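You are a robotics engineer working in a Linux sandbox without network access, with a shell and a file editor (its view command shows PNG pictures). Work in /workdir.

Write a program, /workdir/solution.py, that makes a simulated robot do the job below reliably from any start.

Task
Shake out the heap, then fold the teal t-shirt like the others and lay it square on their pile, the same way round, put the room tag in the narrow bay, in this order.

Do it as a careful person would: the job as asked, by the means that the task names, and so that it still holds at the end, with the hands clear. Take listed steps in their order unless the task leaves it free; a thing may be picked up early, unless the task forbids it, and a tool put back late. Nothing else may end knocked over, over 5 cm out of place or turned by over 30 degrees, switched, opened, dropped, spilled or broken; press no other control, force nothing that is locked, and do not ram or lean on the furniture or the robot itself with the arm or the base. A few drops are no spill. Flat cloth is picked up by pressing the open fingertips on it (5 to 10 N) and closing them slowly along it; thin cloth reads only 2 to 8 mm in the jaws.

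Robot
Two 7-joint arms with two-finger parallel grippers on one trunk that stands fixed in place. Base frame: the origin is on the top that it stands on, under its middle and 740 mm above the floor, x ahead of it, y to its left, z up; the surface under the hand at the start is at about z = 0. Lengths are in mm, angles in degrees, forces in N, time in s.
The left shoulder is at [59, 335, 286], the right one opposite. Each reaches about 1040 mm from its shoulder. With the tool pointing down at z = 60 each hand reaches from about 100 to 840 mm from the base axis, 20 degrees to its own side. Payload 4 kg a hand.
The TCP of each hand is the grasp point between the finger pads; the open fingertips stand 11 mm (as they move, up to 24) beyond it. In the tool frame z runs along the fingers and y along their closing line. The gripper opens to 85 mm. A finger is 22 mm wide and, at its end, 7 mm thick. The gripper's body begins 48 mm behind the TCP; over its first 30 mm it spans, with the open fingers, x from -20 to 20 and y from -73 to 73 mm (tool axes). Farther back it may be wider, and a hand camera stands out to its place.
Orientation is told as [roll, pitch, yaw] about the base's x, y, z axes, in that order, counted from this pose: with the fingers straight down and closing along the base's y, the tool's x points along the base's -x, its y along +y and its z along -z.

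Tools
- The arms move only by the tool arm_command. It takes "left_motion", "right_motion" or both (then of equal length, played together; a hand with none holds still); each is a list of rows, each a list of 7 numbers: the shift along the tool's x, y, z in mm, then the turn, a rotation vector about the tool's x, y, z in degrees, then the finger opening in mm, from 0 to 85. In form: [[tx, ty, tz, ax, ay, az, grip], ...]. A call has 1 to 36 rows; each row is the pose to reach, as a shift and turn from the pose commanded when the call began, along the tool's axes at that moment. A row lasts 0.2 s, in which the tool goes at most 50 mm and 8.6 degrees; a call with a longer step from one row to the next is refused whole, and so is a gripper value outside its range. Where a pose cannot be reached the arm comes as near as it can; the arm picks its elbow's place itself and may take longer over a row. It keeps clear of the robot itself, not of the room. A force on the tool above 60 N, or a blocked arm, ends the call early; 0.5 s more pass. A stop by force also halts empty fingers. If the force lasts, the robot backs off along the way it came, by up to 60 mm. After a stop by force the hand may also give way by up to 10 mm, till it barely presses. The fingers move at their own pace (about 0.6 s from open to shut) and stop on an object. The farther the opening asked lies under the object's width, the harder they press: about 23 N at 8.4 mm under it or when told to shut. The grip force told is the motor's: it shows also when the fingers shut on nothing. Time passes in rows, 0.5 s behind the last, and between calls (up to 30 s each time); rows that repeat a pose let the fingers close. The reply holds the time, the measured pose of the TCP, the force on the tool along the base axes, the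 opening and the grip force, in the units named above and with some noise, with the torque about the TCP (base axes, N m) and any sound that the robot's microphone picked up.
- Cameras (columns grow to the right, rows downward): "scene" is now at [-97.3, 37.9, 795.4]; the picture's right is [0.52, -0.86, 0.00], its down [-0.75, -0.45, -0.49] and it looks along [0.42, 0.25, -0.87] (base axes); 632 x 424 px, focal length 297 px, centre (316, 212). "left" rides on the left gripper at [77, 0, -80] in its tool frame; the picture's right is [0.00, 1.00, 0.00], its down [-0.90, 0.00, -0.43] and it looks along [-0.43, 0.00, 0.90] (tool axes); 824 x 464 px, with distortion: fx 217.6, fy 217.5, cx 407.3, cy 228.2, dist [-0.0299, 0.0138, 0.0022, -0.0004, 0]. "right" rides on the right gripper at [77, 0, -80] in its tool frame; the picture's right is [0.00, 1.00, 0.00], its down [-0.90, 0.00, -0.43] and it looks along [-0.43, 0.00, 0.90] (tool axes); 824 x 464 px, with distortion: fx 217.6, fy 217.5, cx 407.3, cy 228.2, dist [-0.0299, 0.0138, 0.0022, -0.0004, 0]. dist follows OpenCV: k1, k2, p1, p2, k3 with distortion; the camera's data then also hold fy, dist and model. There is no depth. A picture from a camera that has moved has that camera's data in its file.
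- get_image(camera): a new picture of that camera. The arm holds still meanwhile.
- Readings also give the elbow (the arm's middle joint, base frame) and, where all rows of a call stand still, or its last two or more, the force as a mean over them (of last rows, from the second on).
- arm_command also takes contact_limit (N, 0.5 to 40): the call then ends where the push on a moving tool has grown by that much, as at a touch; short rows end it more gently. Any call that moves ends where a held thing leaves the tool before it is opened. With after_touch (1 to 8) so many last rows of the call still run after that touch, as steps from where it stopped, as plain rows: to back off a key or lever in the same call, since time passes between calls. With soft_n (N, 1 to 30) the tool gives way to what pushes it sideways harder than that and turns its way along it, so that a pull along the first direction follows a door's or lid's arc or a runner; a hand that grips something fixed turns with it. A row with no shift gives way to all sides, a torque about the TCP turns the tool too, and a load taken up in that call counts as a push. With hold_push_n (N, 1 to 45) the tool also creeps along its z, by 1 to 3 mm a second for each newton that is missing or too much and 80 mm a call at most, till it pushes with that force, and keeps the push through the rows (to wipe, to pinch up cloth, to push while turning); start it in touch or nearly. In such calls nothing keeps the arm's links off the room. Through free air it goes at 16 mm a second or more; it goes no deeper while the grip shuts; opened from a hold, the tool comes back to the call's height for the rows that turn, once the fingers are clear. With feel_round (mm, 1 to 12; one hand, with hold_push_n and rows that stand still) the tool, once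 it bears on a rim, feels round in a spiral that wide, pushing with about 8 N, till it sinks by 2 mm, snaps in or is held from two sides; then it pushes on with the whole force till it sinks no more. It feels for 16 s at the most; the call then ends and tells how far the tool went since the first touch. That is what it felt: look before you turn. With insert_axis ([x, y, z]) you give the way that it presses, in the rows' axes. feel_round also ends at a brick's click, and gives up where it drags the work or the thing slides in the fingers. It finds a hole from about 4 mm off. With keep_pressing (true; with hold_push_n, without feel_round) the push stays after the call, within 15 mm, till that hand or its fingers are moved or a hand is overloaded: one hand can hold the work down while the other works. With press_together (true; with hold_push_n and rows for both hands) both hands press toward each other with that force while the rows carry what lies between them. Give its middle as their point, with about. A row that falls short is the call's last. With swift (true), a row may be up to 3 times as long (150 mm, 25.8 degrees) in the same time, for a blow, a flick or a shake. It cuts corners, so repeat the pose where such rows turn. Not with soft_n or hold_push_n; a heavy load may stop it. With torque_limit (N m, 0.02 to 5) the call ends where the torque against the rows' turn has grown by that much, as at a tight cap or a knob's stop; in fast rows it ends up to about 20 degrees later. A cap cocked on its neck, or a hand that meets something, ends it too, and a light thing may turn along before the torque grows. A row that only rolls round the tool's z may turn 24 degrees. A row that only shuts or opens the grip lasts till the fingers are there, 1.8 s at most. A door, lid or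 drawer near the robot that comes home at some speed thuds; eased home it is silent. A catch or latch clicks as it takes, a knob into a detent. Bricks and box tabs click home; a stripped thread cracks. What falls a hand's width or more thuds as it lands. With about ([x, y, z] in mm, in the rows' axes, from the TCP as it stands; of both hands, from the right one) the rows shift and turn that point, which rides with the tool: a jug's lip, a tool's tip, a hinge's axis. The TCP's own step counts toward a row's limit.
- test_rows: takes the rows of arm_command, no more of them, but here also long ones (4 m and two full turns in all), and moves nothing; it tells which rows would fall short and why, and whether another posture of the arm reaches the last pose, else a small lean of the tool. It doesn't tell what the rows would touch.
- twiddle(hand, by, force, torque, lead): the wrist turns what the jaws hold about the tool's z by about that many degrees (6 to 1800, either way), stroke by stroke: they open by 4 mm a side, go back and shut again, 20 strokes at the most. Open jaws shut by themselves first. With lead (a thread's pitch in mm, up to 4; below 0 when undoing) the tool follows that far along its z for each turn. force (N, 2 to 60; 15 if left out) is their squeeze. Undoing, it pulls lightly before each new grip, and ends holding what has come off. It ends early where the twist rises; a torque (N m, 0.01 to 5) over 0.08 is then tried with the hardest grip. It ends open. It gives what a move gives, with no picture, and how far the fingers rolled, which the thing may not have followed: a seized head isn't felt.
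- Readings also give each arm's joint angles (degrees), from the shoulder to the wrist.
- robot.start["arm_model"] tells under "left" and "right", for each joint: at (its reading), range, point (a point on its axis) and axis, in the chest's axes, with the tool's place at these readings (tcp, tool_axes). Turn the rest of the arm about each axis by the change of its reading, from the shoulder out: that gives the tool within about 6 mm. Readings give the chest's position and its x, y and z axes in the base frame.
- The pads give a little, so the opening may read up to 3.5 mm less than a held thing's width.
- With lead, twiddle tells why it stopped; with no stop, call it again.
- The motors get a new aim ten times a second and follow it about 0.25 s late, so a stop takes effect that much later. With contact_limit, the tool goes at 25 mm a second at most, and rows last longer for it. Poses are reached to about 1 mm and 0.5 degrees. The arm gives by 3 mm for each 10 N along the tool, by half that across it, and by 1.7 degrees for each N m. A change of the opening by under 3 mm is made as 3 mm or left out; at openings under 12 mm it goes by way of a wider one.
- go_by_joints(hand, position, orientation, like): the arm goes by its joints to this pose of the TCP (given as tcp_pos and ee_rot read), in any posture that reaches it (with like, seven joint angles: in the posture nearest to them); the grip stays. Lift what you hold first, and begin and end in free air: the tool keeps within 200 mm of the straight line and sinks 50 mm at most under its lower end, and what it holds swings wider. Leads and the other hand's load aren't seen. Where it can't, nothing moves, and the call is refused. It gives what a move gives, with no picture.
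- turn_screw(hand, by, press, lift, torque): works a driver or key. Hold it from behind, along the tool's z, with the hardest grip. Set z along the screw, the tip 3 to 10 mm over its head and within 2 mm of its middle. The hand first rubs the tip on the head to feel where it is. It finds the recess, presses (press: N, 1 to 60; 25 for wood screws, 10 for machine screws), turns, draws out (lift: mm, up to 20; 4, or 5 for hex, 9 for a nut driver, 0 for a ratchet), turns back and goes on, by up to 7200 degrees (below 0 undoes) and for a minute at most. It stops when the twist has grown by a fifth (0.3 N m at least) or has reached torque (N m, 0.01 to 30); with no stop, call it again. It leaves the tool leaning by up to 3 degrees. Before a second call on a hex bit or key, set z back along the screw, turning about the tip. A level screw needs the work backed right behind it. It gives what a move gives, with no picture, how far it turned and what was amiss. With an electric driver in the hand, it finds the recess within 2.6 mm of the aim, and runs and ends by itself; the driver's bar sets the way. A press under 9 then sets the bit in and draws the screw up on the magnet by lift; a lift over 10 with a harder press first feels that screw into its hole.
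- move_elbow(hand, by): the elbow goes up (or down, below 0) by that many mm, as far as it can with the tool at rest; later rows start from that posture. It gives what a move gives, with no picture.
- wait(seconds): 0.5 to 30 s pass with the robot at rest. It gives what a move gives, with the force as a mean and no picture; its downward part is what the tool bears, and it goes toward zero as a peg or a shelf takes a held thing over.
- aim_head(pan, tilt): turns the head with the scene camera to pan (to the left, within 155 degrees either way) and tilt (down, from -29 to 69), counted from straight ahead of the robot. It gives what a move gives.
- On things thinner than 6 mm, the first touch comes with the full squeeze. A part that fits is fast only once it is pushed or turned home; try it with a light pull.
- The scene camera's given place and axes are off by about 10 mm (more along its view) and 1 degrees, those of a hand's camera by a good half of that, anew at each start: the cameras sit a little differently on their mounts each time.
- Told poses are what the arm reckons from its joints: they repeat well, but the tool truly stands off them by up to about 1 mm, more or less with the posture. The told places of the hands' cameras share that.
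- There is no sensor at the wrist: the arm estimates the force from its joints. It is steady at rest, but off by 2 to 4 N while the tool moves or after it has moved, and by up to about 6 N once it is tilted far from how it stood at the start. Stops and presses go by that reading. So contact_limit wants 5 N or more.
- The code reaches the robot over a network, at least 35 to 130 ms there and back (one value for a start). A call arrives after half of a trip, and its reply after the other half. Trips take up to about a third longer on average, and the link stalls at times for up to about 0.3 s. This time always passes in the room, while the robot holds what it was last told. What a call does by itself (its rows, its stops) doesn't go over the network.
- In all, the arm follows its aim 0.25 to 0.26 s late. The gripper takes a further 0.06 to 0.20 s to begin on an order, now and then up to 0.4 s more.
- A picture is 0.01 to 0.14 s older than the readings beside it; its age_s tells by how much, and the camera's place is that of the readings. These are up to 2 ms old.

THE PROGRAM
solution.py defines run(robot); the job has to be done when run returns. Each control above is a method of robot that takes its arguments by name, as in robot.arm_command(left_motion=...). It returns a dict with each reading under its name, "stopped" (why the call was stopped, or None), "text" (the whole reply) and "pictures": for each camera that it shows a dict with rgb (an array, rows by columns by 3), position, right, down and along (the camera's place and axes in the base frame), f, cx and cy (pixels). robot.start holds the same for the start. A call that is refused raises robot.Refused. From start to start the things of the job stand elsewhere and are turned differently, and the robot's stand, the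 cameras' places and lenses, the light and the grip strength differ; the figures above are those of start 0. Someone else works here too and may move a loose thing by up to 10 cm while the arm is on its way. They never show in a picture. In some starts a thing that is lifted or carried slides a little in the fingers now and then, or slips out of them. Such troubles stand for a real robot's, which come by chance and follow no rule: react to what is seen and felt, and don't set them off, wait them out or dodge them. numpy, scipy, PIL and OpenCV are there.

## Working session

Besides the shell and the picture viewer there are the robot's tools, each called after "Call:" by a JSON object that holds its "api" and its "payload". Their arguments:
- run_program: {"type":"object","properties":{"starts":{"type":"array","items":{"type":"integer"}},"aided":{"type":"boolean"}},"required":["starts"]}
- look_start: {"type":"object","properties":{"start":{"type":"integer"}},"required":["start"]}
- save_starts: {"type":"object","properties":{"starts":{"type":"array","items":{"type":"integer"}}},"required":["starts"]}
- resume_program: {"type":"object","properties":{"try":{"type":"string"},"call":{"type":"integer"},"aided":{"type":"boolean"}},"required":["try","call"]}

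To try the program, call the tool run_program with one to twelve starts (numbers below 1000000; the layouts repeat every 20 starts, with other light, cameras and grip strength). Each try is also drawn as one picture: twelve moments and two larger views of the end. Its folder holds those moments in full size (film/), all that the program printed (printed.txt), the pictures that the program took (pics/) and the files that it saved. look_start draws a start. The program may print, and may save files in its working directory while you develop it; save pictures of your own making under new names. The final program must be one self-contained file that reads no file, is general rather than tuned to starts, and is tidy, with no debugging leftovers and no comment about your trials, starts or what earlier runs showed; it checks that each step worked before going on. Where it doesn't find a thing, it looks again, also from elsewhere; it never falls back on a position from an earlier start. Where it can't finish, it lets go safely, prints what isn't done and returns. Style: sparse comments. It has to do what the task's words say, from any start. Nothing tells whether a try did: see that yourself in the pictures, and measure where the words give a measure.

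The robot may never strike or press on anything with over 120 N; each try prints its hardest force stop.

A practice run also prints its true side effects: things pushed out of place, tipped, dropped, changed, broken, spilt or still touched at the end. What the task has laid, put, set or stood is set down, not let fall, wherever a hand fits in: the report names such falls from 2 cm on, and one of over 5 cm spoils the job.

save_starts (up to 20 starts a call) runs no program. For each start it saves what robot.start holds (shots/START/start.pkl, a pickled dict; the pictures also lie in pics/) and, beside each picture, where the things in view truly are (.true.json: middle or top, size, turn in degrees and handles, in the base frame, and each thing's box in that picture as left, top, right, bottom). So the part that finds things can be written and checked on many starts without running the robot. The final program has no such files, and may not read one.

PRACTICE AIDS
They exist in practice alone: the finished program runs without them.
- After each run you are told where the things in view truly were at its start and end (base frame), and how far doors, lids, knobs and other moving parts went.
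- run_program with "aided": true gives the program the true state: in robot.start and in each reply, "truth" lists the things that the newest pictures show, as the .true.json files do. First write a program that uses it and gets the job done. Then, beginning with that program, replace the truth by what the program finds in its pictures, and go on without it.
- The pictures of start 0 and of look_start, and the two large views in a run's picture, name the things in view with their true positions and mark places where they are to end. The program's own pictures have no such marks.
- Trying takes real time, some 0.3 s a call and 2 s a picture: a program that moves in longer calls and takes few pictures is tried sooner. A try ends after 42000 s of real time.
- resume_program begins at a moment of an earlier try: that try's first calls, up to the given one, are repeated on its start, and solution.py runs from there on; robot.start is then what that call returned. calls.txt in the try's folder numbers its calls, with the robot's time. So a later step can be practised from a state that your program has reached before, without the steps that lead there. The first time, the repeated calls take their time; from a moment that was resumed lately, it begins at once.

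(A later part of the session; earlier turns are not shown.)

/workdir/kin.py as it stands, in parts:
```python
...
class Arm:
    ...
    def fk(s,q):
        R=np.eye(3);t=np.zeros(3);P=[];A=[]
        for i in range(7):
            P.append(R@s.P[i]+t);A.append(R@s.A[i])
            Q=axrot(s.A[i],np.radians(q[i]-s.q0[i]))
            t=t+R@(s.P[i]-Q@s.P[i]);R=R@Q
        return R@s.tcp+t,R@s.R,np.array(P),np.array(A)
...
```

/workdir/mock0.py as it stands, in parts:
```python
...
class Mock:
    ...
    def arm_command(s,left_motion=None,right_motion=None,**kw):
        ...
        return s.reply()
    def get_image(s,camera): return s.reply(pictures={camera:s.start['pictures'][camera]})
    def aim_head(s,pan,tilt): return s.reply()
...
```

View /workdir/view/a.png

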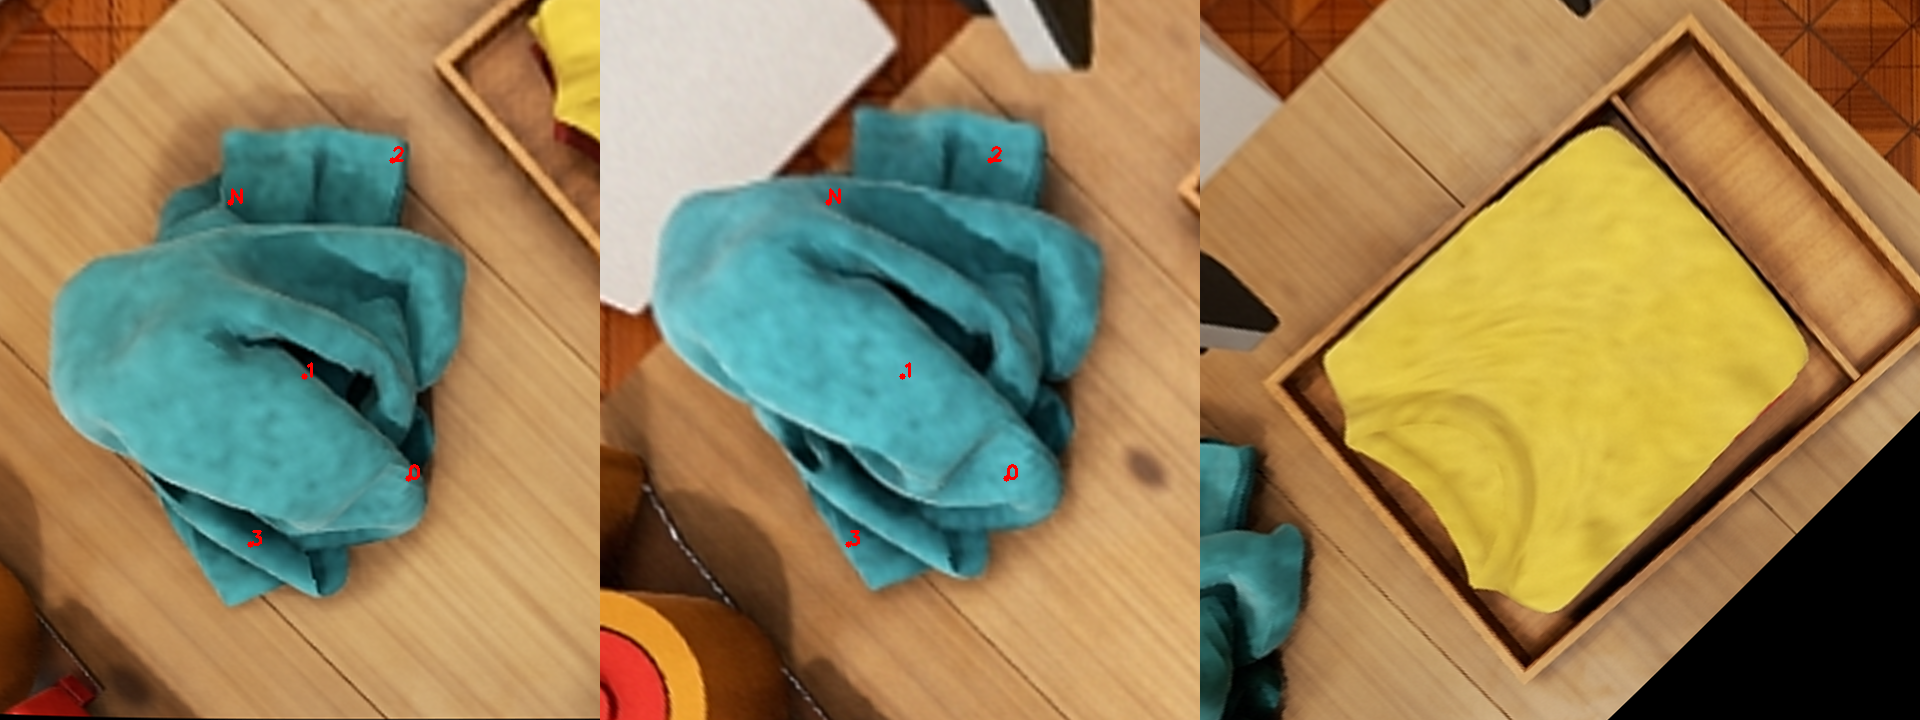

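```bash
cd /workdir; cat > lib1.py <<'E'
import numpy as np, cv2, time, pickle
from scipy.spatial.transform import Rotation as Rot

R0 = np.diag([-1.0, 1.0, -1.0])
HANDS = ("left", "right")
SHOULDER = {"left": np.array([60.0, 330.0]), "right": np.array([60.0, -330.0])}

def rot(roll=0, pitch=0, yaw=0):
    return Rot.from_euler("xyz", [roll, pitch, yaw], degrees=True).as_matrix() @ R0

def lean(yaw, tilt=0.0, toward=0.0):
    a = np.radians(toward)
    axis = np.array([np.sin(a), -np.cos(a), 0.0])
    return Rot.from_rotvec(axis * np.radians(tilt)).as_matrix() @ rot(yaw=yaw)

def uv(u, v, z=0.0):
    return np.array([(u - v) / 2 ** .5, (u + v) / 2 ** .5, z])

def azim(h, p):
    d = np.asarray(p[:2]) - SHOULDER[h]
    return np.degrees(np.arctan2(d[1], d[0]))

def tip(w):
    return 24.0 - (56.9 - np.sqrt(57.15 ** 2 - (w / 2 - 5.2) ** 2))

def tiltvec(tilt, toward):
    return tilt * np.array([np.cos(np.radians(toward)), np.sin(np.radians(toward))])

def state_rot(yaw, tv):
    return lean(yaw, np.hypot(*tv), np.degrees(np.arctan2(tv[1], tv[0])))

def auto_tilt(h, p, reach=700.0):
    """Least outward lean with which the wrist stays within reach."""
    r = np.linalg.norm(np.asarray(p[:2]) - SHOULDER[h])
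    for t in range(0, 80):
        a = np.radians(t)
        if np.hypot(r - 310 * np.sin(a), p[2] + 310 * np.cos(a) - 286) <= reach and p[2] + 310 * np.cos(a) - 286 < 530:
            break
    return tiltvec(t, azim(h, p))

class Bot:
    def __init__(self, robot):
        self.r = robot
        self.take(robot.start)
        self.grip = {h: 85.0 for h in HANDS}
        self.yaw = {h: robot.start[h + "_ee_rot"][2] for h in HANDS}
        self.tv = {h: np.zeros(2) for h in HANDS}
        self.log = []

    def take(self, reply):
        if "left_tcp_pos" in reply:
            self.s = reply
        return reply

    def pos(self, h): return np.array(self.s[h + "_tcp_pos"], float)
    def ori(self, h): return rot(*self.s[h + "_ee_rot"])

    def move(self, left=None, right=None, speed=45.0, turn=8.0, **kw):
        """Waypoints (position, yaw, grip, tilt vector); None keeps the value before; no tilt: automatic."""
        plan = {h: w for h, w in (("left", left), ("right", right)) if w is not None}
        plan = {h: (w if isinstance(w, list) else [w]) for h, w in plan.items()}
        n = max(len(w) for w in plan.values())
        cur = {h: np.r_[self.pos(h), self.yaw[h], self.grip[h], self.tv[h]] for h in plan}
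        track = {h: [] for h in plan}
        for i in range(n):
            goal = {}
            for h, w in plan.items():
                p, y, g, tv = (tuple(w[min(i, len(w) - 1)]) + (None,) * 3)[:4]
                p = cur[h][:3] if p is None else np.array(p, float)
                goal[h] = np.r_[p, cur[h][3] if y is None else y, cur[h][4] if g is None else g, auto_tilt(h, p) if tv is None else tv]
            d = {h: goal[h] - cur[h] for h in plan}
            k = max(max(np.linalg.norm(e[:3]) / speed, np.linalg.norm([abs(e[3]) + 0.3 * np.hypot(*e[5:]), *e[5:]]) / turn) for e in d.values())
            k = max(1, int(np.ceil(k)))
            for h in plan:
                track[h] += [cur[h] + d[h] * j / k for j in range(1, k + 1)]
            cur = goal
        return self.play(track, **kw)

    def play(self, track, **kw):
        base = {h: (self.pos(h), self.ori(h)) for h in track}
        total = len(next(iter(track.values())))
        for a in range(0, total, 36):
            args = {}
            for h, t in track.items():
                p0, Rb = base[h]
                part = t[a:a + 36]
                args[h + "_motion"] = [[*map(float, Rb.T @ (s[:3] - p0)), *map(float, Rot.from_matrix(Rb.T @ state_rot(s[3], s[5:])).as_rotvec(degrees=True)), float(np.clip(s[4], 0, 85))] for s in part]
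                s = part[-1]
                base[h] = (s[:3], state_rot(s[3], s[5:]))
                self.yaw[h], self.grip[h], self.tv[h] = s[3], s[4], s[5:]
            t0 = time.time()
            reply = self.take(self.r.arm_command(**args, **kw))
            print("MOVE", len(part), kw or "", "t=%.1f" % reply["t"], "real %.0f" % (time.time() - t0), reply["stopped"] or "",
                  *["%s %s err %.0f w %.1f F %s" % (h[0], np.round(reply[h + "_tcp_pos"]).astype(int).tolist(), np.linalg.norm(self.pos(h) - base[h][0]), reply[h + "_width"], reply[h + "_contact_force"]) for h in track])
            if reply["stopped"] or max(np.linalg.norm(self.pos(h) - base[h][0]) for h in track) > 15:
                print(reply["text"])
                for h in track:
                    R = self.ori(h); z = R[:, 2]
                    self.tv[h] = tiltvec(np.degrees(np.arccos(np.clip(-z[2], -1, 1))), np.degrees(np.arctan2(z[1], z[0])))
                    Q = state_rot(0, self.tv[h]).T @ R
                    y = -np.degrees(np.arctan2(Q[1, 0], Q[0, 0]))
                    self.yaw[h] += (y - self.yaw[h] + 180) % 360 - 180
                break
        return reply

    def look(self, *cams):
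        for cam in cams:
            reply = self.take(self.r.get_image(camera=cam))
            t = [t for t in reply.get("truth", []) if "teal" in t["name"]]
            if t: self.shirt = t[0]
        t = getattr(self, "shirt", None)
        if t: print("LOOK", cams, "t=%.1f" % reply["t"], np.array(t["own_corners"] + [t["neck"]]).astype(int).tolist(), t["lies_open"], t["top_z"])
        return reply["pictures"][cam]

    def pinch(self, hands, mode, w=50.0):
        """The open fingertips hang just over the table."""
        if mode == "force":
            ws = [w, w, w, w] + list(np.linspace(w, 0, 7)[1:])
            track = {h: [np.r_[self.pos(h) + [0, 0, 0.05 * (i % 2)], self.yaw[h], g, self.tv[h]] for i, g in enumerate(ws)] for h in hands}
            return self.play(track, hold_push_n=7)
        ws = [w] + list(np.linspace(w, 0, 6)[1:]) + [0]
        track = {h: [np.r_[self.pos(h)[:2] + 0.3 * (i % 2), tip(min(w, g + 15)) + mode, self.yaw[h], g, self.tv[h]] for i, g in enumerate(ws)] for h in hands}
        return self.play(track)
E
cat > exp/e3.py <<'E'
VAR = {(398, 484): ("far", "force", "sleeve"), (410, 474): ("far", 0.0, "sleeve"), (458, 509): ("far", -1.5, "low"),
       (433, 535): ("near", "force", "sleeve"), (492, 527): ("near", 0.0, "sleeve"), (389, 522): ("near", -1.5, "low")}
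def run(robot):
    b = Bot(robot)
    which, mode, second = VAR[tuple(int(round(x)) for x in robot.start["left_tcp_pos"][:2])]
    print(which, mode, second)
    T = {t["name"]: t for t in robot.start["truth"]}["teal t-shirt"]
    C = np.array(T["corners"])[:, :2]
    if which == "far":
        e = C[1] - C[0]; e /= np.linalg.norm(e); n = np.array([e[1], -e[0]])
        p = (C[0] + C[1]) / 2 - 14 * n; yaw = np.degrees(np.arctan2(n[1], n[0])) - 180; held, other = 2, 3
    else:
        e = C[2] - C[3]; e /= np.linalg.norm(e); n = np.array([e[1], -e[0]])
        p = (C[2] + C[3]) / 2 + 14 * n + 8 * e; yaw = np.degrees(np.arctan2(n[1], n[0])); held, other = 3, 2
    b.move(left=([*p, 170], yaw, 50), right=([250, -330, 330], -45))
    b.look("left")
    b.move(left=([*p, 45],))
    b.look("left")
    b.move(left=([*p, tip(50) + 6],))
    b.pinch(["left"], mode)
    b.look("left")
    b.take(robot.aim_head(pan=15, tilt=52)) if False else None
    hy = -200 if which == "far" else -50
    b.move(left=[([*p, 380],), ([420, 420, 640],), ([400, 150, 680], hy)], right=[([250, -330, 330], -60), (None,), ([330, -250, 400], -45, None, tiltvec(70, 75))])
    b.look("scene", "right", "left")
    P = b.pos("left"); tv = b.tv["left"]
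    b.move(left=[(P + [0, 0, dz], None, None, tv) for dz in (-90, -90, 0, 0, -90, -90, 0, 0)], speed=140, swift=True)
    b.look("scene", "right")
    K = np.array(b.shirt["own_corners"]); P = b.pos("left")
    span = np.linalg.norm(K[other] - P)
    low = int(np.argmin(K[:, 2])); length = P[2] - K[low, 2]
    if second == "low": other, span = low, np.linalg.norm(K[low] - P)
    print("span", span, "length", length, "low", low)
    b.move(left=[([340, -130, min(680, length + 10)],), ([345, 120, length - 230],), ([350, 420, 120],)], right=[([250, -400, 330], -60), ([250, -330, 330],), ([300, -50, 330], -45)])
    b.look("scene", "left", "right")
    K = np.array(b.shirt["own_corners"]); c = np.array(b.shirt["centre"])
    d = c[:2] - K[other, :2]; d /= np.linalg.norm(d)
    q = K[other, :2] + 8 * d
    yaw2 = np.degrees(np.arctan2(d[1], d[0]))
    yaw2 = (yaw2 + 180) % 180 - 180
    b.move(right=[([*q, 110], yaw2, 50)])
    b.look("right")
    b.move(right=[([*q, tip(50) + 6],)])
    b.pinch(["right"], mode)
    b.look("right")
    S = 0.93 * span
    ly = -180 if which == "far" else -20
    ly = -90
    b.move(left=[([350, 60 + S / 2, 250],), ([370, 60 + S / 2, 560], ly)], right=[([*q, 200],), ([370, 60 - S / 2, 560], -90)])
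    b.look("scene", "left", "right")
    L, R = b.pos("left"), b.pos("right")
    sh = [(0, -90), (0, -90), (0, 0), (0, 0), (0, -90), (0, -90), (0, 0), (0, 0)]
    b.move(left=[(L + [dx, 0, dz], None, None, b.tv["left"]) for dx, dz in sh], right=[(R + [dx, 0, dz], None, None, b.tv["right"]) for dx, dz in sh], speed=140, swift=True)
    b.look("scene", "left", "right")
    b.move(left=[(uv(170, 40, 520), -45), (uv(300, 40, 250),), (uv(420, 50, 110),), (uv(540, 60, 30),)],
           right=[(uv(170, 40 - S, 520), -45), (uv(300, 40 - S, 250),), (uv(420, 50 - S, 110),), (uv(540, 60 - S, 30),)])
    b.look("scene")
    b.move(left=[(b.pos("left") + [0, 0, 3], None, 50), (b.pos("left") + [0, 0, 6], None, 50), (b.pos("left") + [0, 0, 120],), (uv(380, -20, 380),)],
           right=[(b.pos("right") + [0, 0, 3], None, 50), (b.pos("right") + [0, 0, 6], None, 50), (b.pos("right") + [0, 0, 120],), (uv(330, -330, 380),)])
    b.look("scene", "left", "right")
E
cat lib1.py exp/e3.py > solution.py
cat > trymock.py <<'E'
import sys,numpy as np,importlib.util
from mock0 import Mock
spec=importlib.util.spec_from_file_location('s','solution.py');S=importlib.util.module_from_spec(spec);spec.loader.exec_module(S)
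for n in map(int,sys.argv[1:]):
    m=Mock(n);gi=m.get_image
    def get_image(camera):
        t=[t for t in m.truth if 'teal' in t['name']][0];p=m.arm['left'].fk(m.arm['left'].q)[0]
        if p[2]>600: t['own_corners']=[list(p-[0,0,620]),list(p-[0,0,450]),list(p-[0,0,500]),list(p-[0,0,500])]
        elif m.t>20: t['own_corners']=[[340,-130,0],[340,0,0],[380,-20,0],[380,-20,0]];t['centre']=[350,150,0]
        return gi(camera)
    m.get_image=get_image
    S.run(m)
E
python3 trymock.py 4 7 8 | grep -v LOOK | cut -c1-200
```

```text
far force sleeve
MOVE 22  t=5.3 real 0  l [641, 620, 170] err 0 w 50.0 F [0, 0, 0] r [250, -330, 330] err 0 w 85.0 F [0, 0, 0]
MOVE 3  t=6.8 real 0  l [641, 620, 45] err 0 w 50.0 F [0, 0, 0]
MOVE 1  t=7.9 real 0  l [641, 620, 27] err 0 w 50.0 F [0, 0, 0]
MOVE 10 {'hold_push_n': 7} t=10.8 real 0  l [641, 620, 27] err 0 w 4.0 F [0, 0, 0]
MOVE 27  t=17.1 real 0  l [400, 150, 680] err 0 w 4.0 F [0, 0, 0] r [330, -250, 400] err 0 w 85.0 F [0, 0, 0]
MOVE 8 {'swift': True} t=19.6 real 0  l [400, 150, 680] err 0 w 4.0 F [0, 0, 0]
span 499.99113402044185 length 619.991132829498 low 0
MOVE 27  t=25.9 real 0  l [350, 420, 120] err 0 w 4.0 F [0, 0, 0] r [300, -50, 330] err 0 w 85.0 F [0, 0, 0]Traceback (most recent call last):
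  File "/workdir/trymock.py", line 12, in <module>
    S.run(m)
    ~~~~~^^^
  File "/workdir/solution.py", line 160, in run
    d = c[:2] - K[other, :2]; d /= np.linalg.norm(d)
                              ^^^^^^^^^^^^^^^^^^^^^^
numpy._core._exceptions._UFuncOutputCastingError: Cannot cast ufunc 'divide' output from dtype('float64') to dtype('int64') with casting rule 'same_kind'
```

```bash
cd /workdir; sed -i 's/K = np.array(b.shirt\["own_corners"\])/K = np.array(b.shirt["own_corners"], float)/' exp/e3.py; sed -i '/aim_head/d' exp/e3.py; cat lib1.py exp/e3.py > solution.py; python3 trymock.py 4 6 7 8 12 16 | grep -v LOOK | cut -c1-170 | grep -E "SHORT|far|near|t=[56]" 
```

```text
far force sleeve
MOVE 22  t=5.3 real 0  l [641, 620, 170] err 0 w 50.0 F [0, 0, 0] r [250, -330, 330] err 0 w 85.0 F [0, 0, 0]
MOVE 3  t=6.8 real 0  l [641, 620, 45] err 0 w 50.0 F [0, 0, 0]
far 0.0 sleeve
MOVE 3  t=6.4 real 0  l [630, 614, 45] err 0 w 50.0 F [0, 0, 0]
far -1.5 low
MOVE 22  t=5.3 real 0  l [628, 602, 170] err 0 w 50.0 F [0, 0, 0] r [250, -330, 330] err 0 w 85.0 F [0, 0, 0]
MOVE 3  t=6.8 real 0  l [628, 602, 45] err 0 w 50.0 F [0, 0, 0]
  !!SHORT left 12 25 [144. 201. 366.] 5 1 6 [-134.   28. -174.  115.   -3.   87. -175.]
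near force sleeve
MOVE 1  t=5.5 real 0  l [456, 624, 27] err 0 w 50.0 F [0, 0, 0]
  !!SHORT left 13 25 [158. 214. 327.] 5 1 6 [-137.   26. -173.  121.   -1.   81. -171.]
near 0.0 sleeve
MOVE 1  t=5.3 real 0  l [430, 631, 27] err 0 w 50.0 F [0, 0, 0]
  !!SHORT left 13 25 [158. 214. 327.] 5 1 6 [-137.   26. -173.  121.   -1.   81. -171.]
near -1.5 low
MOVE 1  t=5.3 real 0  l [432, 616, 27] err 0 w 50.0 F [0, 0, 0]
  !!SHORT left 12 25 [144. 201. 366.] 6 1 6 [-135.   28. -174.  115.   -3.   87. -174.]
```

```bash
cd /workdir; python3 - <<'E'
s=open('exp/e3.py').read()
s=s.replace("yaw = np.degrees(np.arctan2(n[1], n[0])) - 180; held, other = 2, 3","yaw = np.degrees(np.arctan2(n[1], n[0])); held, other = 2, 3")
s=s.replace("yaw = np.degrees(np.arctan2(n[1], n[0])); held, other = 3, 2","yaw = np.degrees(np.arctan2(n[1], n[0])) - 180; held, other = 3, 2")
s=s.replace('hy = -200 if which == "far" else -50','hy = -200')
s=s.replace('[([*p, 380],), ([420, 420, 640],), ([400, 150, 680], hy)]','[([*p, 380], 0.7 * yaw + 0.3 * hy), ([420, 420, 640], 0.35 * yaw + 0.65 * hy), ([400, 150, 680], hy)]')
s=s.replace('([350, 420, 120],)]','([350, 420, 120], -260)]')
s=s.replace('    ly = -180 if which == "far" else -20\n    ly = -90','    ly = -270')
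s=s.replace("[(uv(170, 40, 520), -45)","[(uv(170, 40, 520), -225)")
open('exp/e3.py','w').write(s)
E
cat lib1.py exp/e3.py > solution.py; python3 trymock.py 4 6 7 8 12 16 | grep -v LOOK | cut -c1-170 | grep -E "SHORT|far|near|t=[5-9][0-9]\." ; python3 trymock.py 4 | tail -8 | cut -c1-150
```

```text
far force sleeve
far 0.0 sleeve
far -1.5 low
near force sleeve
near 0.0 sleeve
near -1.5 low
MOVE 14  t=34.7 real 0  l [370, 292, 560] err 0 w 4.0 F [0, 0, 0] r [370, -172, 560] err 0 w 4.0 F [0, 0, 0]
LOOK ('scene', 'left', 'right') t=34.7 [[340, -130, 0], [340, 0, 0], [380, -20, 0], [380, -20, 0], [621, 671, 5]] 0.21 111.0
MOVE 8 {'swift': True} t=37.2 real 0  l [370, 292, 560] err 0 w 4.0 F [0, 0, 0] r [370, -172, 560] err 0 w 4.0 F [0, 0, 0]
LOOK ('scene', 'left', 'right') t=37.2 [[340, -130, 0], [340, 0, 0], [380, -20, 0], [380, -20, 0], [621, 671, 5]] 0.21 111.0
MOVE 25  t=43.1 real 0  l [339, 424, 30] err 0 w 4.0 F [0, 0, 0] r [668, 96, 30] err 0 w 4.0 F [0, 0, 0]
LOOK ('scene',) t=43.1 [[340, -130, 0], [340, 0, 0], [380, -20, 0], [380, -20, 0], [621, 671, 5]] 0.21 111.0
MOVE 13  t=46.6 real 0  l [283, 254, 380] err 0 w 50.0 F [0, 0, 0] r [467, 0, 380] err 0 w 50.0 F [0, 0, 0]
LOOK ('scene', 'left', 'right') t=46.6 [[340, -130, 0], [340, 0, 0], [380, -20, 0], [380, -20, 0], [621, 671, 5]] 0.21 111.0
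```

Call:
{"api": "run_program", "payload": {"starts": [4,6,7,8,12,16], "aided": true}}

```text
start 4: the program crashed; ended at 3 s after 2 calls; force stops 0; side effects: none; picture: runs/004_start4/film.png
truly, at the start (base frame, mm): teal t-shirt middle [545.0, 629.0, 32.0], its own corners (two of the hem, then the upper outer ends) [[492.0, 570.0, 1.0], [538.0, 627.0, 1.0], [650.0, 593.0, 1.0], [452.0, 645.0, 1.0]], the middle of its top edge [621.0, 671.0, 5.0], 21% lying open; room tag middle [224.0, -286.0, 9.0], turned 52.0 degrees; narrow bay top [766.0, 209.0, 6.0], turned 44.0 degrees; red tape gun middle [373.0, 720.0, 29.0], turned 45.0 degrees; folded yellow t-shirt middle [661.0, 321.0, 37.0], turned 45.0 degrees; folded red t-shirt middle [656.0, 325.0, 16.0], turned 43.0 degrees
truly, at the end (base frame, mm): teal t-shirt middle [545.0, 629.0, 32.0], its own corners (two of the hem, then the upper outer ends) [[492.0, 570.0, 1.0], [538.0, 627.0, 1.0], [650.0, 593.0, 1.0], [452.0, 645.0, 1.0]], the middle of its top edge [621.0, 671.0, 5.0], 21% lying open; room tag middle [224.0, -286.0, 9.0], turned 52.0 degrees; narrow bay top [766.0, 209.0, 6.0], turned 44.0 degrees; red tape gun middle [373.0, 720.0, 29.0], turned 45.0 degrees; folded yellow t-shirt middle [661.0, 321.0, 37.0], turned 45.0 degrees; folded red t-shirt middle [656.0, 325.0, 16.0], turned 43.0 degrees; washing tray middle [678.0, 300.0, 9.0], turned 44.0 degrees
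far force sleeve
MOVE 9  t=3.1 real 10  l [640, 620, 170] err 0 w 50.0 F [0.7, 0.7, 0.0] r [251, -330, 330] err 1 w 85.2 F [-0.1, -0.6, -0.8]
Traceback (most recent call last):
  File "solution.py", line 139, in run
    b.look("left")
    ~~~~~~^^^^^^^^
  File "solution.py", line 112, in look
    if t: print("LOOK", cams, "t=%.1f" % reply["t"], np.array(t["own_corners"] + [t["neck"]]).astype(int).tolist(), t["lies_open"], t["top_z"])
                                         ~~~~~^^^^^
KeyError: 't'

start 6: the program crashed; ended at 3 s after 2 calls; force stops 0; side effects: none; picture: runs/004_start6/film.png
truly, at the start (base frame, mm): teal t-shirt middle [536.0, 598.0, 32.0], its own corners (two of the hem, then the upper outer ends) [[500.0, 527.0, 1.0], [529.0, 594.0, 1.0], [646.0, 590.0, 1.0], [442.0, 589.0, 1.0]], the middle of its top edge [598.0, 659.0, 5.0], 21% lying open; room tag middle [228.0, -285.0, 9.0], turned 51.0 degrees; narrow bay top [757.0, 221.0, 6.0], turned 40.0 degrees; red tape gun middle [373.0, 720.0, 29.0], turned 45.0 degrees; folded yellow t-shirt middle [659.0, 339.0, 37.0], turned 41.0 degrees; folded red t-shirt middle [656.0, 346.0, 16.0], turned 40.0 degrees
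truly, at the end (base frame, mm): teal t-shirt middle [536.0, 598.0, 32.0], its own corners (two of the hem, then the upper outer ends) [[500.0, 527.0, 1.0], [529.0, 594.0, 1.0], [646.0, 590.0, 1.0], [442.0, 589.0, 1.0]], the middle of its top edge [598.0, 659.0, 5.0], 21% lying open; room tag middle [228.0, -285.0, 9.0], turned 51.0 degrees; narrow bay top [757.0, 221.0, 6.0], turned 40.0 degrees; folded yellow t-shirt middle [659.0, 339.0, 37.0], turned 41.0 degrees; red tape gun middle [373.0, 720.0, 29.0], turned 45.0 degrees; folded red t-shirt middle [656.0, 346.0, 16.0], turned 40.0 degrees; washing tray middle [675.0, 317.0, 9.0], turned 40.0 degrees
far 0.0 sleeve
MOVE 9  t=3.1 real 10  l [630, 614, 171] err 1 w 50.0 F [2.2, 1.0, -1.3] r [251, -330, 330] err 1 w 85.2 F [-1.4, -1.5, 0.4]
Traceback (most recent call last):
  File "solution.py", line 139, in run
    b.look("left")
    ~~~~~~^^^^^^^^
  File "solution.py", line 112, in look
    if t: print("LOOK", cams, "t=%.1f" % reply["t"], np.array(t["own_corners"] + [t["neck"]]).astype(int).tolist(), t["lies_open"], t["top_z"])
                                         ~~~~~^^^^^
KeyError: 't'

start 7: the program crashed; ended at 2 s after 2 calls; force stops 0; side effects: none; picture: runs/004_start7/film.png
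truly, at the start (base frame, mm): teal t-shirt middle [532.0, 611.0, 32.0], its own corners (two of the hem, then the upper outer ends) [[479.0, 552.0, 1.0], [525.0, 608.0, 1.0], [637.0, 575.0, 1.0], [439.0, 627.0, 1.0]], the middle of its top edge [608.0, 653.0, 5.0], 21% lying open; room tag middle [221.0, -273.0, 9.0], turned 40.0 degrees; narrow bay top [749.0, 190.0, 6.0], turned 37.0 degrees; red tape gun middle [373.0, 720.0, 29.0], turned 45.0 degrees; folded yellow t-shirt middle [660.0, 315.0, 37.0], turned 37.0 degrees; folded red t-shirt middle [659.0, 324.0, 16.0], turned 36.0 degrees; washing tray middle [674.0, 292.0, 9.0], turned 37.0 degrees
truly, at the end (base frame, mm): teal t-shirt middle [532.0, 611.0, 32.0], its own corners (two of the hem, then the upper outer ends) [[479.0, 552.0, 1.0], [525.0, 608.0, 1.0], [637.0, 575.0, 1.0], [439.0, 627.0, 1.0]], the middle of its top edge [608.0, 653.0, 5.0], 21% lying open; room tag middle [221.0, -273.0, 9.0], turned 40.0 degrees; narrow bay top [749.0, 190.0, 6.0], turned 37.0 degrees; red tape gun middle [373.0, 720.0, 29.0], turned 45.0 degrees; folded yellow t-shirt middle [660.0, 315.0, 37.0], turned 37.0 degrees; folded red t-shirt middle [659.0, 324.0, 16.0], turned 36.0 degrees; washing tray middle [674.0, 292.0, 9.0], turned 37.0 degrees
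far -1.5 low
MOVE 9  t=2.4 real 8  l [628, 602, 170] err 0 w 50.4 F [-0.6, 2.0, 2.0] r [249, -330, 330] err 1 w 85.3 F [-0.4, 0.1, -0.1]
Traceback (most recent call last):
  File "solution.py", line 139, in run
    b.look("left")
    ~~~~~~^^^^^^^^
  File "solution.py", line 112, in look
    if t: print("LOOK", cams, "t=%.1f" % reply["t"], np.array(t["own_corners"] + [t["neck"]]).astype(int).tolist(), t["lies_open"], t["top_z"])
                                         ~~~~~^^^^^
KeyError: 't'

start 8: the program crashed; ended at 5 s after 2 calls; force stops 0; side effects: none; picture: runs/004_start8/film.png
truly, at the start (base frame, mm): teal t-shirt middle [559.0, 626.0, 32.0], its own corners (two of the hem, then the upper outer ends) [[509.0, 564.0, 1.0], [552.0, 623.0, 1.0], [665.0, 596.0, 1.0], [465.0, 637.0, 1.0]], the middle of its top edge [632.0, 673.0, 5.0], 21% lying open; room tag middle [202.0, -259.0, 9.0], turned 34.0 degrees; narrow bay top [778.0, 225.0, 6.0], turned 53.0 degrees; red tape gun middle [373.0, 720.0, 29.0], turned 45.0 degrees
truly, at the end (base frame, mm): teal t-shirt middle [559.0, 626.0, 32.0], its own corners (two of the hem, then the upper outer ends) [[509.0, 564.0, 1.0], [552.0, 623.0, 1.0], [665.0, 596.0, 1.0], [465.0, 637.0, 1.0]], the middle of its top edge [632.0, 673.0, 5.0], 21% lying open; room tag middle [202.0, -259.0, 9.0], turned 34.0 degrees; narrow bay top [778.0, 225.0, 6.0], turned 53.0 degrees; red tape gun middle [373.0, 720.0, 29.0], turned 45.0 degrees; folded yellow t-shirt middle [657.0, 318.0, 37.0], turned 54.0 degrees; folded red t-shirt middle [645.0, 318.0, 16.0], turned 53.0 degrees; date stamp middle [85.0, 792.0, 58.0], turned -45.0 degrees; washing tray middle [677.0, 301.0, 9.0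], turned 53.0 degrees
near force sleeve
MOVE 21  t=4.9 real 15  l [456, 624, 170] err 1 w 51.3 F [0.1, -1.3, 1.0] r [250, -331, 330] err 1 w 85.1 F [1.2, 1.4, -1.9]
Traceback (most recent call last):
  File "solution.py", line 139, in run
    b.look("left")
    ~~~~~~^^^^^^^^
  File "solution.py", line 112, in look
    if t: print("LOOK", cams, "t=%.1f" % reply["t"], np.array(t["own_corners"] + [t["neck"]]).astype(int).tolist(), t["lies_open"], t["top_z"])
                                         ~~~~~^^^^^
KeyError: 't'

start 12: the program crashed; ended at 5 s after 2 calls; force stops 0; side effects: none; picture: runs/004_start12/film.png
truly, at the start (base frame, mm): teal t-shirt middle [532.0, 620.0, 32.0], its own corners (two of the hem, then the upper outer ends) [[475.0, 565.0, 1.0], [525.0, 618.0, 1.0], [634.0, 577.0, 1.0], [440.0, 643.0, 1.0]], the middle of its top edge [610.0, 657.0, 5.0], 21% lying open; room tag middle [220.0, -271.0, 9.0], turned 58.0 degrees; narrow bay top [753.0, 194.0, 6.0], turned 35.0 degrees; red tape gun middle [373.0, 720.0, 29.0], turned 45.0 degrees; folded yellow t-shirt middle [667.0, 320.0, 37.0], turned 36.0 degrees; folded red t-shirt middle [666.0, 329.0, 16.0], turned 34.0 degrees; washing tray middle [680.0, 297.0, 9.0], turned 35.0 degrees
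truly, at the end (base frame, mm): teal t-shirt middle [532.0, 620.0, 32.0], its own corners (two of the hem, then the upper outer ends) [[475.0, 565.0, 1.0], [525.0, 618.0, 1.0], [634.0, 577.0, 1.0], [440.0, 643.0, 1.0]], the middle of its top edge [610.0, 657.0, 5.0], 21% lying open; room tag middle [220.0, -271.0, 9.0], turned 58.0 degrees; narrow bay top [753.0, 194.0, 6.0], turned 35.0 degrees; red tape gun middle [373.0, 720.0, 29.0], turned 45.0 degrees; date stamp middle [85.0, 792.0, 58.0], turned -45.0 degrees; folded yellow t-shirt middle [667.0, 320.0, 37.0], turned 36.0 degrees; folded red t-shirt middle [666.0, 329.0, 16.0], turned 34.0 degrees
near 0.0 sleeve
MOVE 22  t=5.0 real 16  l [430, 632, 170] err 1 w 50.5 F [-0.1, -1.3, -0.3] r [250, -331, 330] err 1 w 85.2 F [-2.2, -1.2, 0.3]
Traceback (most recent call last):
  File "solution.py", line 139, in run
    b.look("left")
    ~~~~~~^^^^^^^^
  File "solution.py", line 112, in look
    if t: print("LOOK", cams, "t=%.1f" % reply["t"], np.array(t["own_corners"] + [t["neck"]]).astype(int).tolist(), t["lies_open"], t["top_z"])
                                         ~~~~~^^^^^
KeyError: 't'

start 16: the program crashed; ended at 5 s after 2 calls; force stops 0; side effects: none; picture: runs/004_start16/film.png
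truly, at the start (base frame, mm): teal t-shirt middle [534.0, 619.0, 32.0], its own corners (two of the hem, then the upper outer ends) [[485.0, 557.0, 1.0], [527.0, 617.0, 1.0], [641.0, 591.0, 1.0], [440.0, 629.0, 1.0]], the middle of its top edge [606.0, 667.0, 5.0], 20% lying open; room tag middle [220.0, -255.0, 9.0], turned 29.0 degrees; narrow bay top [788.0, 236.0, 6.0], turned 54.0 degrees; red tape gun middle [373.0, 720.0, 29.0], turned 45.0 degrees
truly, at the end (base frame, mm): teal t-shirt middle [534.0, 619.0, 32.0], its own corners (two of the hem, then the upper outer ends) [[485.0, 557.0, 1.0], [527.0, 617.0, 1.0], [641.0, 591.0, 1.0], [440.0, 629.0, 1.0]], the middle of its top edge [606.0, 667.0, 5.0], 20% lying open; room tag middle [220.0, -255.0, 9.0], turned 29.0 degrees; narrow bay top [788.0, 236.0, 6.0], turned 54.0 degrees; red tape gun middle [373.0, 720.0, 29.0], turned 45.0 degrees; folded yellow t-shirt middle [666.0, 329.0, 37.0], turned 54.0 degrees; folded red t-shirt middle [654.0, 329.0, 16.0], turned 53.0 degrees; date stamp middle [85.0, 792.0, 58.0], turned -45.0 degrees; washing tray middle [686.0, 311.0, 9.0], turned 54.0 degrees
near -1.5 low
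MOVE 21  t=4.8 real 15  l [431, 616, 170] err 1 w 51.1 F [0.4, 0.2, 0.8] r [250, -330, 330] err 0 w 85.2 F [0.8, 1.7, -0.8]
Traceback (most recent call last):
  File "solution.py", line 139, in run
    b.look("left")
    ~~~~~~^^^^^^^^
  File "solution.py", line 112, in look
    if t: print("LOOK", cams, "t=%.1f" % reply["t"], np.array(t["own_corners"] + [t["neck"]]).astype(int).tolist(), t["lies_open"], t["top_z"])
                                         ~~~~~^^^^^
KeyError: 't'
```

```bash
cd /workdir; python3 - <<'E'
s=open('lib1.py').read()
s=s.replace('"t=%.1f" % reply["t"], np.array(t["own','"t=%.1f" % self.s["t"], np.array(t["own')
s=s.replace('R0 = np.diag','''import builtins, os
def print(*a):
    if os.environ.get("MOCK"): return builtins.print(*a)
    with open("log.txt", "a") as f: builtins.print(*a, file=f)
R0 = np.diag''',1)
open('lib1.py','w').write(s)
s=open('mock0.py').read()
s=s.replace("return s.reply(pictures={camera:s.start['pictures'][camera]})","return dict(stopped=None,text='',truth=s.truth,pictures={camera:s.start['pictures'][camera]})")
open('mock0.py','w').write(s)
E
cat lib1.py exp/e3.py > solution.py; MOCK=1 python3 trymock.py 4 | tail -2 | cut -c1-150
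```

```text
MOVE 13  t=46.6 real 0  l [283, 254, 380] err 0 w 50.0 F [0, 0, 0] r [467, 0, 380] err 0 w 50.0 F [0, 0, 0]
LOOK ('scene', 'left', 'right') t=46.6 [[340, -130, 0], [340, 0, 0], [380, -20, 0], [380, -20, 0], [621, 671, 5]] 0.21 111.0
```

Call:
{"api": "run_program", "payload": {"starts": [4,6,7,8,12,16], "aided": true}}

```text
start 4: the program ran to its end; ended at 51 s after 37 calls; force stops 0; side effects: none; picture: runs/005_start4/film.png
truly, at the start (base frame, mm): teal t-shirt middle [545.0, 629.0, 32.0], its own corners (two of the hem, then the upper outer ends) [[492.0, 570.0, 1.0], [538.0, 627.0, 1.0], [650.0, 593.0, 1.0], [452.0, 645.0, 1.0]], the middle of its top edge [621.0, 671.0, 5.0], 21% lying open; room tag middle [224.0, -286.0, 9.0], turned 52.0 degrees; narrow bay top [766.0, 209.0, 6.0], turned 44.0 degrees; red tape gun middle [373.0, 720.0, 29.0], turned 45.0 degrees; folded yellow t-shirt middle [661.0, 321.0, 37.0], turned 45.0 degrees; folded red t-shirt middle [656.0, 325.0, 16.0], turned 43.0 degrees
truly, at the end (base frame, mm): teal t-shirt middle [470.0, 196.0, 8.0], its own corners (two of the hem, then the upper outer ends) [[421.0, -31.0, 2.0], [242.0, 213.0, 9.0], [434.0, 415.0, 7.0], [611.0, 121.0, 1.0]], the middle of its top edge [451.0, 183.0, 2.0], 62% lying open; room tag middle [224.0, -286.0, 9.0], turned 52.0 degrees; narrow bay top [766.0, 209.0, 6.0], turned 44.0 degrees

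start 6: the program ran to its end; ended at 55 s after 37 calls; force stops 0; side effects: none; picture: runs/005_start6/film.png
truly, at the start (base frame, mm): teal t-shirt middle [536.0, 598.0, 32.0], its own corners (two of the hem, then the upper outer ends) [[500.0, 527.0, 1.0], [529.0, 594.0, 1.0], [646.0, 590.0, 1.0], [442.0, 589.0, 1.0]], the middle of its top edge [598.0, 659.0, 5.0], 21% lying open; room tag middle [228.0, -285.0, 9.0], turned 51.0 degrees; narrow bay top [757.0, 221.0, 6.0], turned 40.0 degrees; red tape gun middle [373.0, 720.0, 29.0], turned 45.0 degrees; folded yellow t-shirt middle [659.0, 339.0, 37.0], turned 41.0 degrees; folded red t-shirt middle [656.0, 346.0, 16.0], turned 40.0 degrees
truly, at the end (base frame, mm): teal t-shirt middle [396.0, 226.0, 10.0], its own corners (two of the hem, then the upper outer ends) [[379.0, 25.0, 2.0], [192.0, 228.0, 1.0], [319.0, 418.0, 9.0], [629.0, 155.0, 2.0]], the middle of its top edge [423.0, 282.0, 2.0], 62% lying open; room tag middle [228.0, -285.0, 9.0], turned 51.0 degrees; narrow bay top [757.0, 221.0, 6.0], turned 40.0 degrees

start 7: the program ran to its end; ended at 55 s after 37 calls; force stops 0; side effects: none; picture: runs/005_start7/film.png
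truly, at the start (base frame, mm): teal t-shirt middle [532.0, 611.0, 32.0], its own corners (two of the hem, then the upper outer ends) [[479.0, 552.0, 1.0], [525.0, 608.0, 1.0], [637.0, 575.0, 1.0], [439.0, 627.0, 1.0]], the middle of its top edge [608.0, 653.0, 5.0], 21% lying open; room tag middle [221.0, -273.0, 9.0], turned 40.0 degrees; narrow bay top [749.0, 190.0, 6.0], turned 37.0 degrees; red tape gun middle [373.0, 720.0, 29.0], turned 45.0 degrees; folded yellow t-shirt middle [660.0, 315.0, 37.0], turned 37.0 degrees; folded red t-shirt middle [659.0, 324.0, 16.0], turned 36.0 degrees; washing tray middle [674.0, 292.0, 9.0], turned 37.0 degrees
truly, at the end (base frame, mm): teal t-shirt middle [393.0, 223.0, 10.0], its own corners (two of the hem, then the upper outer ends) [[627.0, 125.0, 4.0], [406.0, 157.0, 2.0], [316.0, 414.0, 18.0], [378.0, 37.0, 1.0]], the middle of its top edge [246.0, 243.0, 2.0], 54% lying open; room tag middle [221.0, -273.0, 9.0], turned 40.0 degrees; narrow bay top [759.0, 202.0, 6.0], turned 39.0 degrees

start 8: the program ran to its end; ended at 58 s after 37 calls; force stops 0; side effects: none; picture: runs/005_start8/film.png
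truly, at the start (base frame, mm): teal t-shirt middle [559.0, 626.0, 32.0], its own corners (two of the hem, then the upper outer ends) [[509.0, 564.0, 1.0], [552.0, 623.0, 1.0], [665.0, 596.0, 1.0], [465.0, 637.0, 1.0]], the middle of its top edge [632.0, 673.0, 5.0], 21% lying open; room tag middle [202.0, -259.0, 9.0], turned 34.0 degrees; narrow bay top [778.0, 225.0, 6.0], turned 53.0 degrees; red tape gun middle [373.0, 720.0, 29.0], turned 45.0 degrees
truly, at the end (base frame, mm): teal t-shirt middle [462.0, 252.0, 14.0], its own corners (two of the hem, then the upper outer ends) [[352.0, 162.0, 9.0], [617.0, 103.0, 5.0], [598.0, 152.0, 11.0], [356.0, 417.0, 18.0]], the middle of its top edge [407.0, 232.0, 2.0], 33% lying open; room tag middle [202.0, -259.0, 9.0], turned 34.0 degrees; narrow bay top [778.0, 225.0, 6.0], turned 53.0 degrees

start 12: the program ran to its end; ended at 54 s after 37 calls; force stops 0; side effects: none; picture: runs/005_start12/film.png
truly, at the start (base frame, mm): teal t-shirt middle [532.0, 620.0, 32.0], its own corners (two of the hem, then the upper outer ends) [[475.0, 565.0, 1.0], [525.0, 618.0, 1.0], [634.0, 577.0, 1.0], [440.0, 643.0, 1.0]], the middle of its top edge [610.0, 657.0, 5.0], 21% lying open; room tag middle [220.0, -271.0, 9.0], turned 58.0 degrees; narrow bay top [753.0, 194.0, 6.0], turned 35.0 degrees; red tape gun middle [373.0, 720.0, 29.0], turned 45.0 degrees; folded yellow t-shirt middle [667.0, 320.0, 37.0], turned 36.0 degrees; folded red t-shirt middle [666.0, 329.0, 16.0], turned 34.0 degrees; washing tray middle [680.0, 297.0, 9.0], turned 35.0 degrees
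truly, at the end (base frame, mm): teal t-shirt middle [470.0, 256.0, 15.0], its own corners (two of the hem, then the upper outer ends) [[359.0, 159.0, 5.0], [624.0, 94.0, 2.0], [587.0, 166.0, 15.0], [355.0, 417.0, 13.0]], the middle of its top edge [421.0, 234.0, 2.0], 34% lying open; room tag middle [220.0, -271.0, 9.0], turned 58.0 degrees; narrow bay top [757.0, 197.0, 6.0], turned 36.0 degrees

start 16: the program ran to its end; ended at 60 s after 37 calls; force stops 0; side effects: none; picture: runs/005_start16/film.png
truly, at the start (base frame, mm): teal t-shirt middle [534.0, 619.0, 32.0], its own corners (two of the hem, then the upper outer ends) [[485.0, 557.0, 1.0], [527.0, 617.0, 1.0], [641.0, 591.0, 1.0], [440.0, 629.0, 1.0]], the middle of its top edge [606.0, 667.0, 5.0], 20% lying open; room tag middle [220.0, -255.0, 9.0], turned 29.0 degrees; narrow bay top [788.0, 236.0, 6.0], turned 54.0 degrees; red tape gun middle [373.0, 720.0, 29.0], turned 45.0 degrees
truly, at the end (base frame, mm): teal t-shirt middle [391.0, 242.0, 10.0], its own corners (two of the hem, then the upper outer ends) [[343.0, 160.0, 14.0], [611.0, 156.0, 20.0], [348.0, 43.0, 1.0], [348.0, 415.0, 9.0]], the middle of its top edge [237.0, 262.0, 2.0], 54% lying open; room tag middle [220.0, -255.0, 9.0], turned 29.0 degrees; narrow bay top [788.0, 236.0, 6.0], turned 54.0 degrees
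```

```bash
cd /workdir; ls runs/005_start4 runs/005_start4/pics | tr '\n' ' '; echo; grep -E "^(MOVE|LOOK|span|far|near)" runs/005_start4/log.txt | cut -c1-190
```

```text
runs/005_start4: calls.txt film film.png log.txt pics printed.txt solution.py  runs/005_start4/pics: 000_left.json 000_left.png 000_right.json 000_right.png 000_scene.json 000_scene.png 002_left.json 002_left.png 004_left.json 004_left.png 008_left.json 008_left.png 011_scene.json 011_scene.png 012_right.json 012_right.png 013_left.json 013_left.png 015_scene.json 015_scene.png 016_right.json 016_right.png 019_scene.json 019_scene.png 020_left.json 020_left.png 021_right.json 021_right.png 023_right.json 023_right.png 027_right.json 027_right.png 029_scene.json 029_scene.png 030_left.json 030_left.png 031_right.json 031_right.png 033_scene.json 033_scene.png 034_left.json 034_left.png 035_right.json 035_right.png 038_scene.json 038_scene.png 040_scene.json 040_scene.png 041_left.json 041_left.png 042_right.json 042_right.png 
far force sleeve
MOVE 9  t=3.1 real 9  l [640, 620, 170] err 0 w 50.0 F [0.7, 0.7, 0.0] r [251, -330, 330] err 1 w 85.2 F [-0.1, -0.6, -0.8]
LOOK ('left',) t=3.1 [[492, 570, 1], [538, 627, 1], [650, 593, 1], [452, 645, 1], [621, 671, 5]] 0.21 111.0
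MOVE 3  t=4.5 real 22  l [641, 620, 45] err 1 w 50.0 F [-0.3, -0.3, 0.3]
LOOK ('left',) t=4.5 [[492, 570, 1], [538, 627, 1], [650, 593, 1], [452, 645, 1], [621, 671, 5]] 0.21 111.0
MOVE 1  t=5.5 real 40  l [641, 621, 26] err 0 w 50.0 F [-0.5, 0.5, 1.4]
MOVE 10 {'hold_push_n': 7} t=8.7 real 206  l [642, 622, 27] err 2 w 4.4 F [-0.1, -0.1, 7.4]
LOOK ('left',) t=8.7 [[492, 570, 1], [542, 625, 1], [646, 616, 1], [452, 646, 1], [629, 656, 4]] 0.2 108.0
MOVE 34  t=16.1 real 340  l [402, 152, 679] err 3 w 4.0 F [-0.6, 1.0, -2.1] r [329, -250, 400] err 1 w 85.2 F [0.0, -1.2, -1.6]
LOOK ('scene', 'right', 'left') t=16.1 [[388, 70, 263], [513, 155, 420], [425, 133, 663], [478, 138, 270], [417, 236, 493]] 0.1 694.0
MOVE 8 {'swift': True} t=19.0 real 100  l [402, 153, 679] err 1 w 4.0 F [-1.0, 1.7, -1.5]
LOOK ('scene', 'right') t=19.0 [[421, 69, 259], [527, 132, 422], [423, 134, 663], [480, 162, 269], [393, 225, 493]] 0.1 694.0
span 417.6981445972677 length 420.29999999999995 low 0
MOVE 26  t=25.8 real 264  l [349, 419, 120] err 1 w 4.0 F [-0.8, -0.2, -0.6] r [299, -50, 331] err 1 w 85.2 F [1.0, -0.5, -0.6]
LOOK ('scene', 'left', 'right') t=25.8 [[250, 17, 11], [322, 152, 27], [344, 421, 86], [452, 121, 1], [352, 280, 2]] 0.35 117.0
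MOVE 8  t=28.9 real 132  r [446, 128, 110] err 1 w 50.0 F [-0.5, -1.6, 0.0]
LOOK ('right',) t=28.9 [[250, 17, 11], [322, 152, 27], [344, 421, 85], [452, 121, 1], [352, 280, 2]] 0.35 117.0
MOVE 2  t=30.1 real 44  r [446, 127, 28] err 1 w 50.0 F [-0.2, 0.3, 0.1]
MOVE 10 {'hold_push_n': 7} t=33.3 real 118  r [446, 128, 29] err 2 w 2.4 F [-3.6, -2.0, 6.5]
LOOK ('right',) t=33.3 [[250, 17, 11], [323, 151, 27], [345, 421, 85], [458, 131, 1], [354, 279, 2]] 0.35 118.0
MOVE 16  t=37.9 real 160  l [371, 253, 562] err 3 w 4.0 F [-1.6, -4.9, -1.3] r [367, -133, 557] err 5 w 2.4 F [1.7, 5.5, -0.8]
LOOK ('scene', 'left', 'right') t=37.9 [[372, -90, 274], [364, 175, 283], [391, 250, 532], [392, -135, 533], [401, 41, 451]] 0.16 564.0
MOVE 8 {'swift': True} t=40.7 real 87  l [371, 253, 562] err 0 w 4.0 F [-0.7, -4.9, -1.6] r [368, -133, 556] err 1 w 2.4 F [-0.5, 3.7, -1.4]
LOOK ('scene', 'left', 'right') t=40.7 [[358, -88, 274], [371, 178, 282], [391, 250, 532], [393, -135, 532], [399, 41, 450]] 0.16 563.0
MOVE 24  t=47.2 real 262  l [341, 427, 31] err 3 w 4.0 F [4.6, -5.7, 1.7] r [609, 151, 30] err 5 w 2.0 F [-5.4, 5.6, 3.1]
LOOK ('scene',) t=47.2 [[424, -16, 2], [231, 201, 3], [333, 424, 2], [618, 145, 1], [431, 210, 3]] 0.6 29.0
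MOVE 12  t=51.2 real 65  l [281, 256, 379] err 2 w 50.0 F [-0.4, 0.8, -0.2] r [467, -1, 374] err 6 w 50.4 F [0.1, -1.3, 0.5]
LOOK ('scene', 'left', 'right') t=51.2 [[421, -31, 2], [242, 213, 9], [434, 415, 7], [611, 121, 1], [451, 183, 2]] 0.62 34.0
```

```bash
cd /workdir; cat > sheet.py <<'E'
import sys,glob,cv2,numpy as np,os
def sheet(files,out,w=400,cols=5):
    ims=[]
    for f in files:
        im=cv2.imread(f) if isinstance(f,str) else f
        h=int(w*0.62); s=min(w/im.shape[1],h/im.shape[0]); r=cv2.resize(im,None,fx=s,fy=s,interpolation=cv2.INTER_AREA)
        c=np.zeros((h,w,3),np.uint8); c[:r.shape[0],:r.shape[1]]=r[:h,:w]
        if isinstance(f,str): cv2.putText(c,f.split('/')[1][-7:]+' '+os.path.basename(f)[:-4],(4,14),0,0.45,(0,0,255),1)
        ims.append(c)
    while len(ims)%cols: ims.append(ims[0]*0)
    cv2.imwrite(out,np.vstack([np.hstack(ims[i:i+cols]) for i in range(0,len(ims),cols)]))
if __name__=='__main__':
    fs=[f for f in sorted(glob.glob(sys.argv[1]+'/pics/*.png')) if '000_' not in f]
    sheet(fs,'view/a.png')
E
python3 sheet.py runs/005_start4
```

```text
(no output)
```

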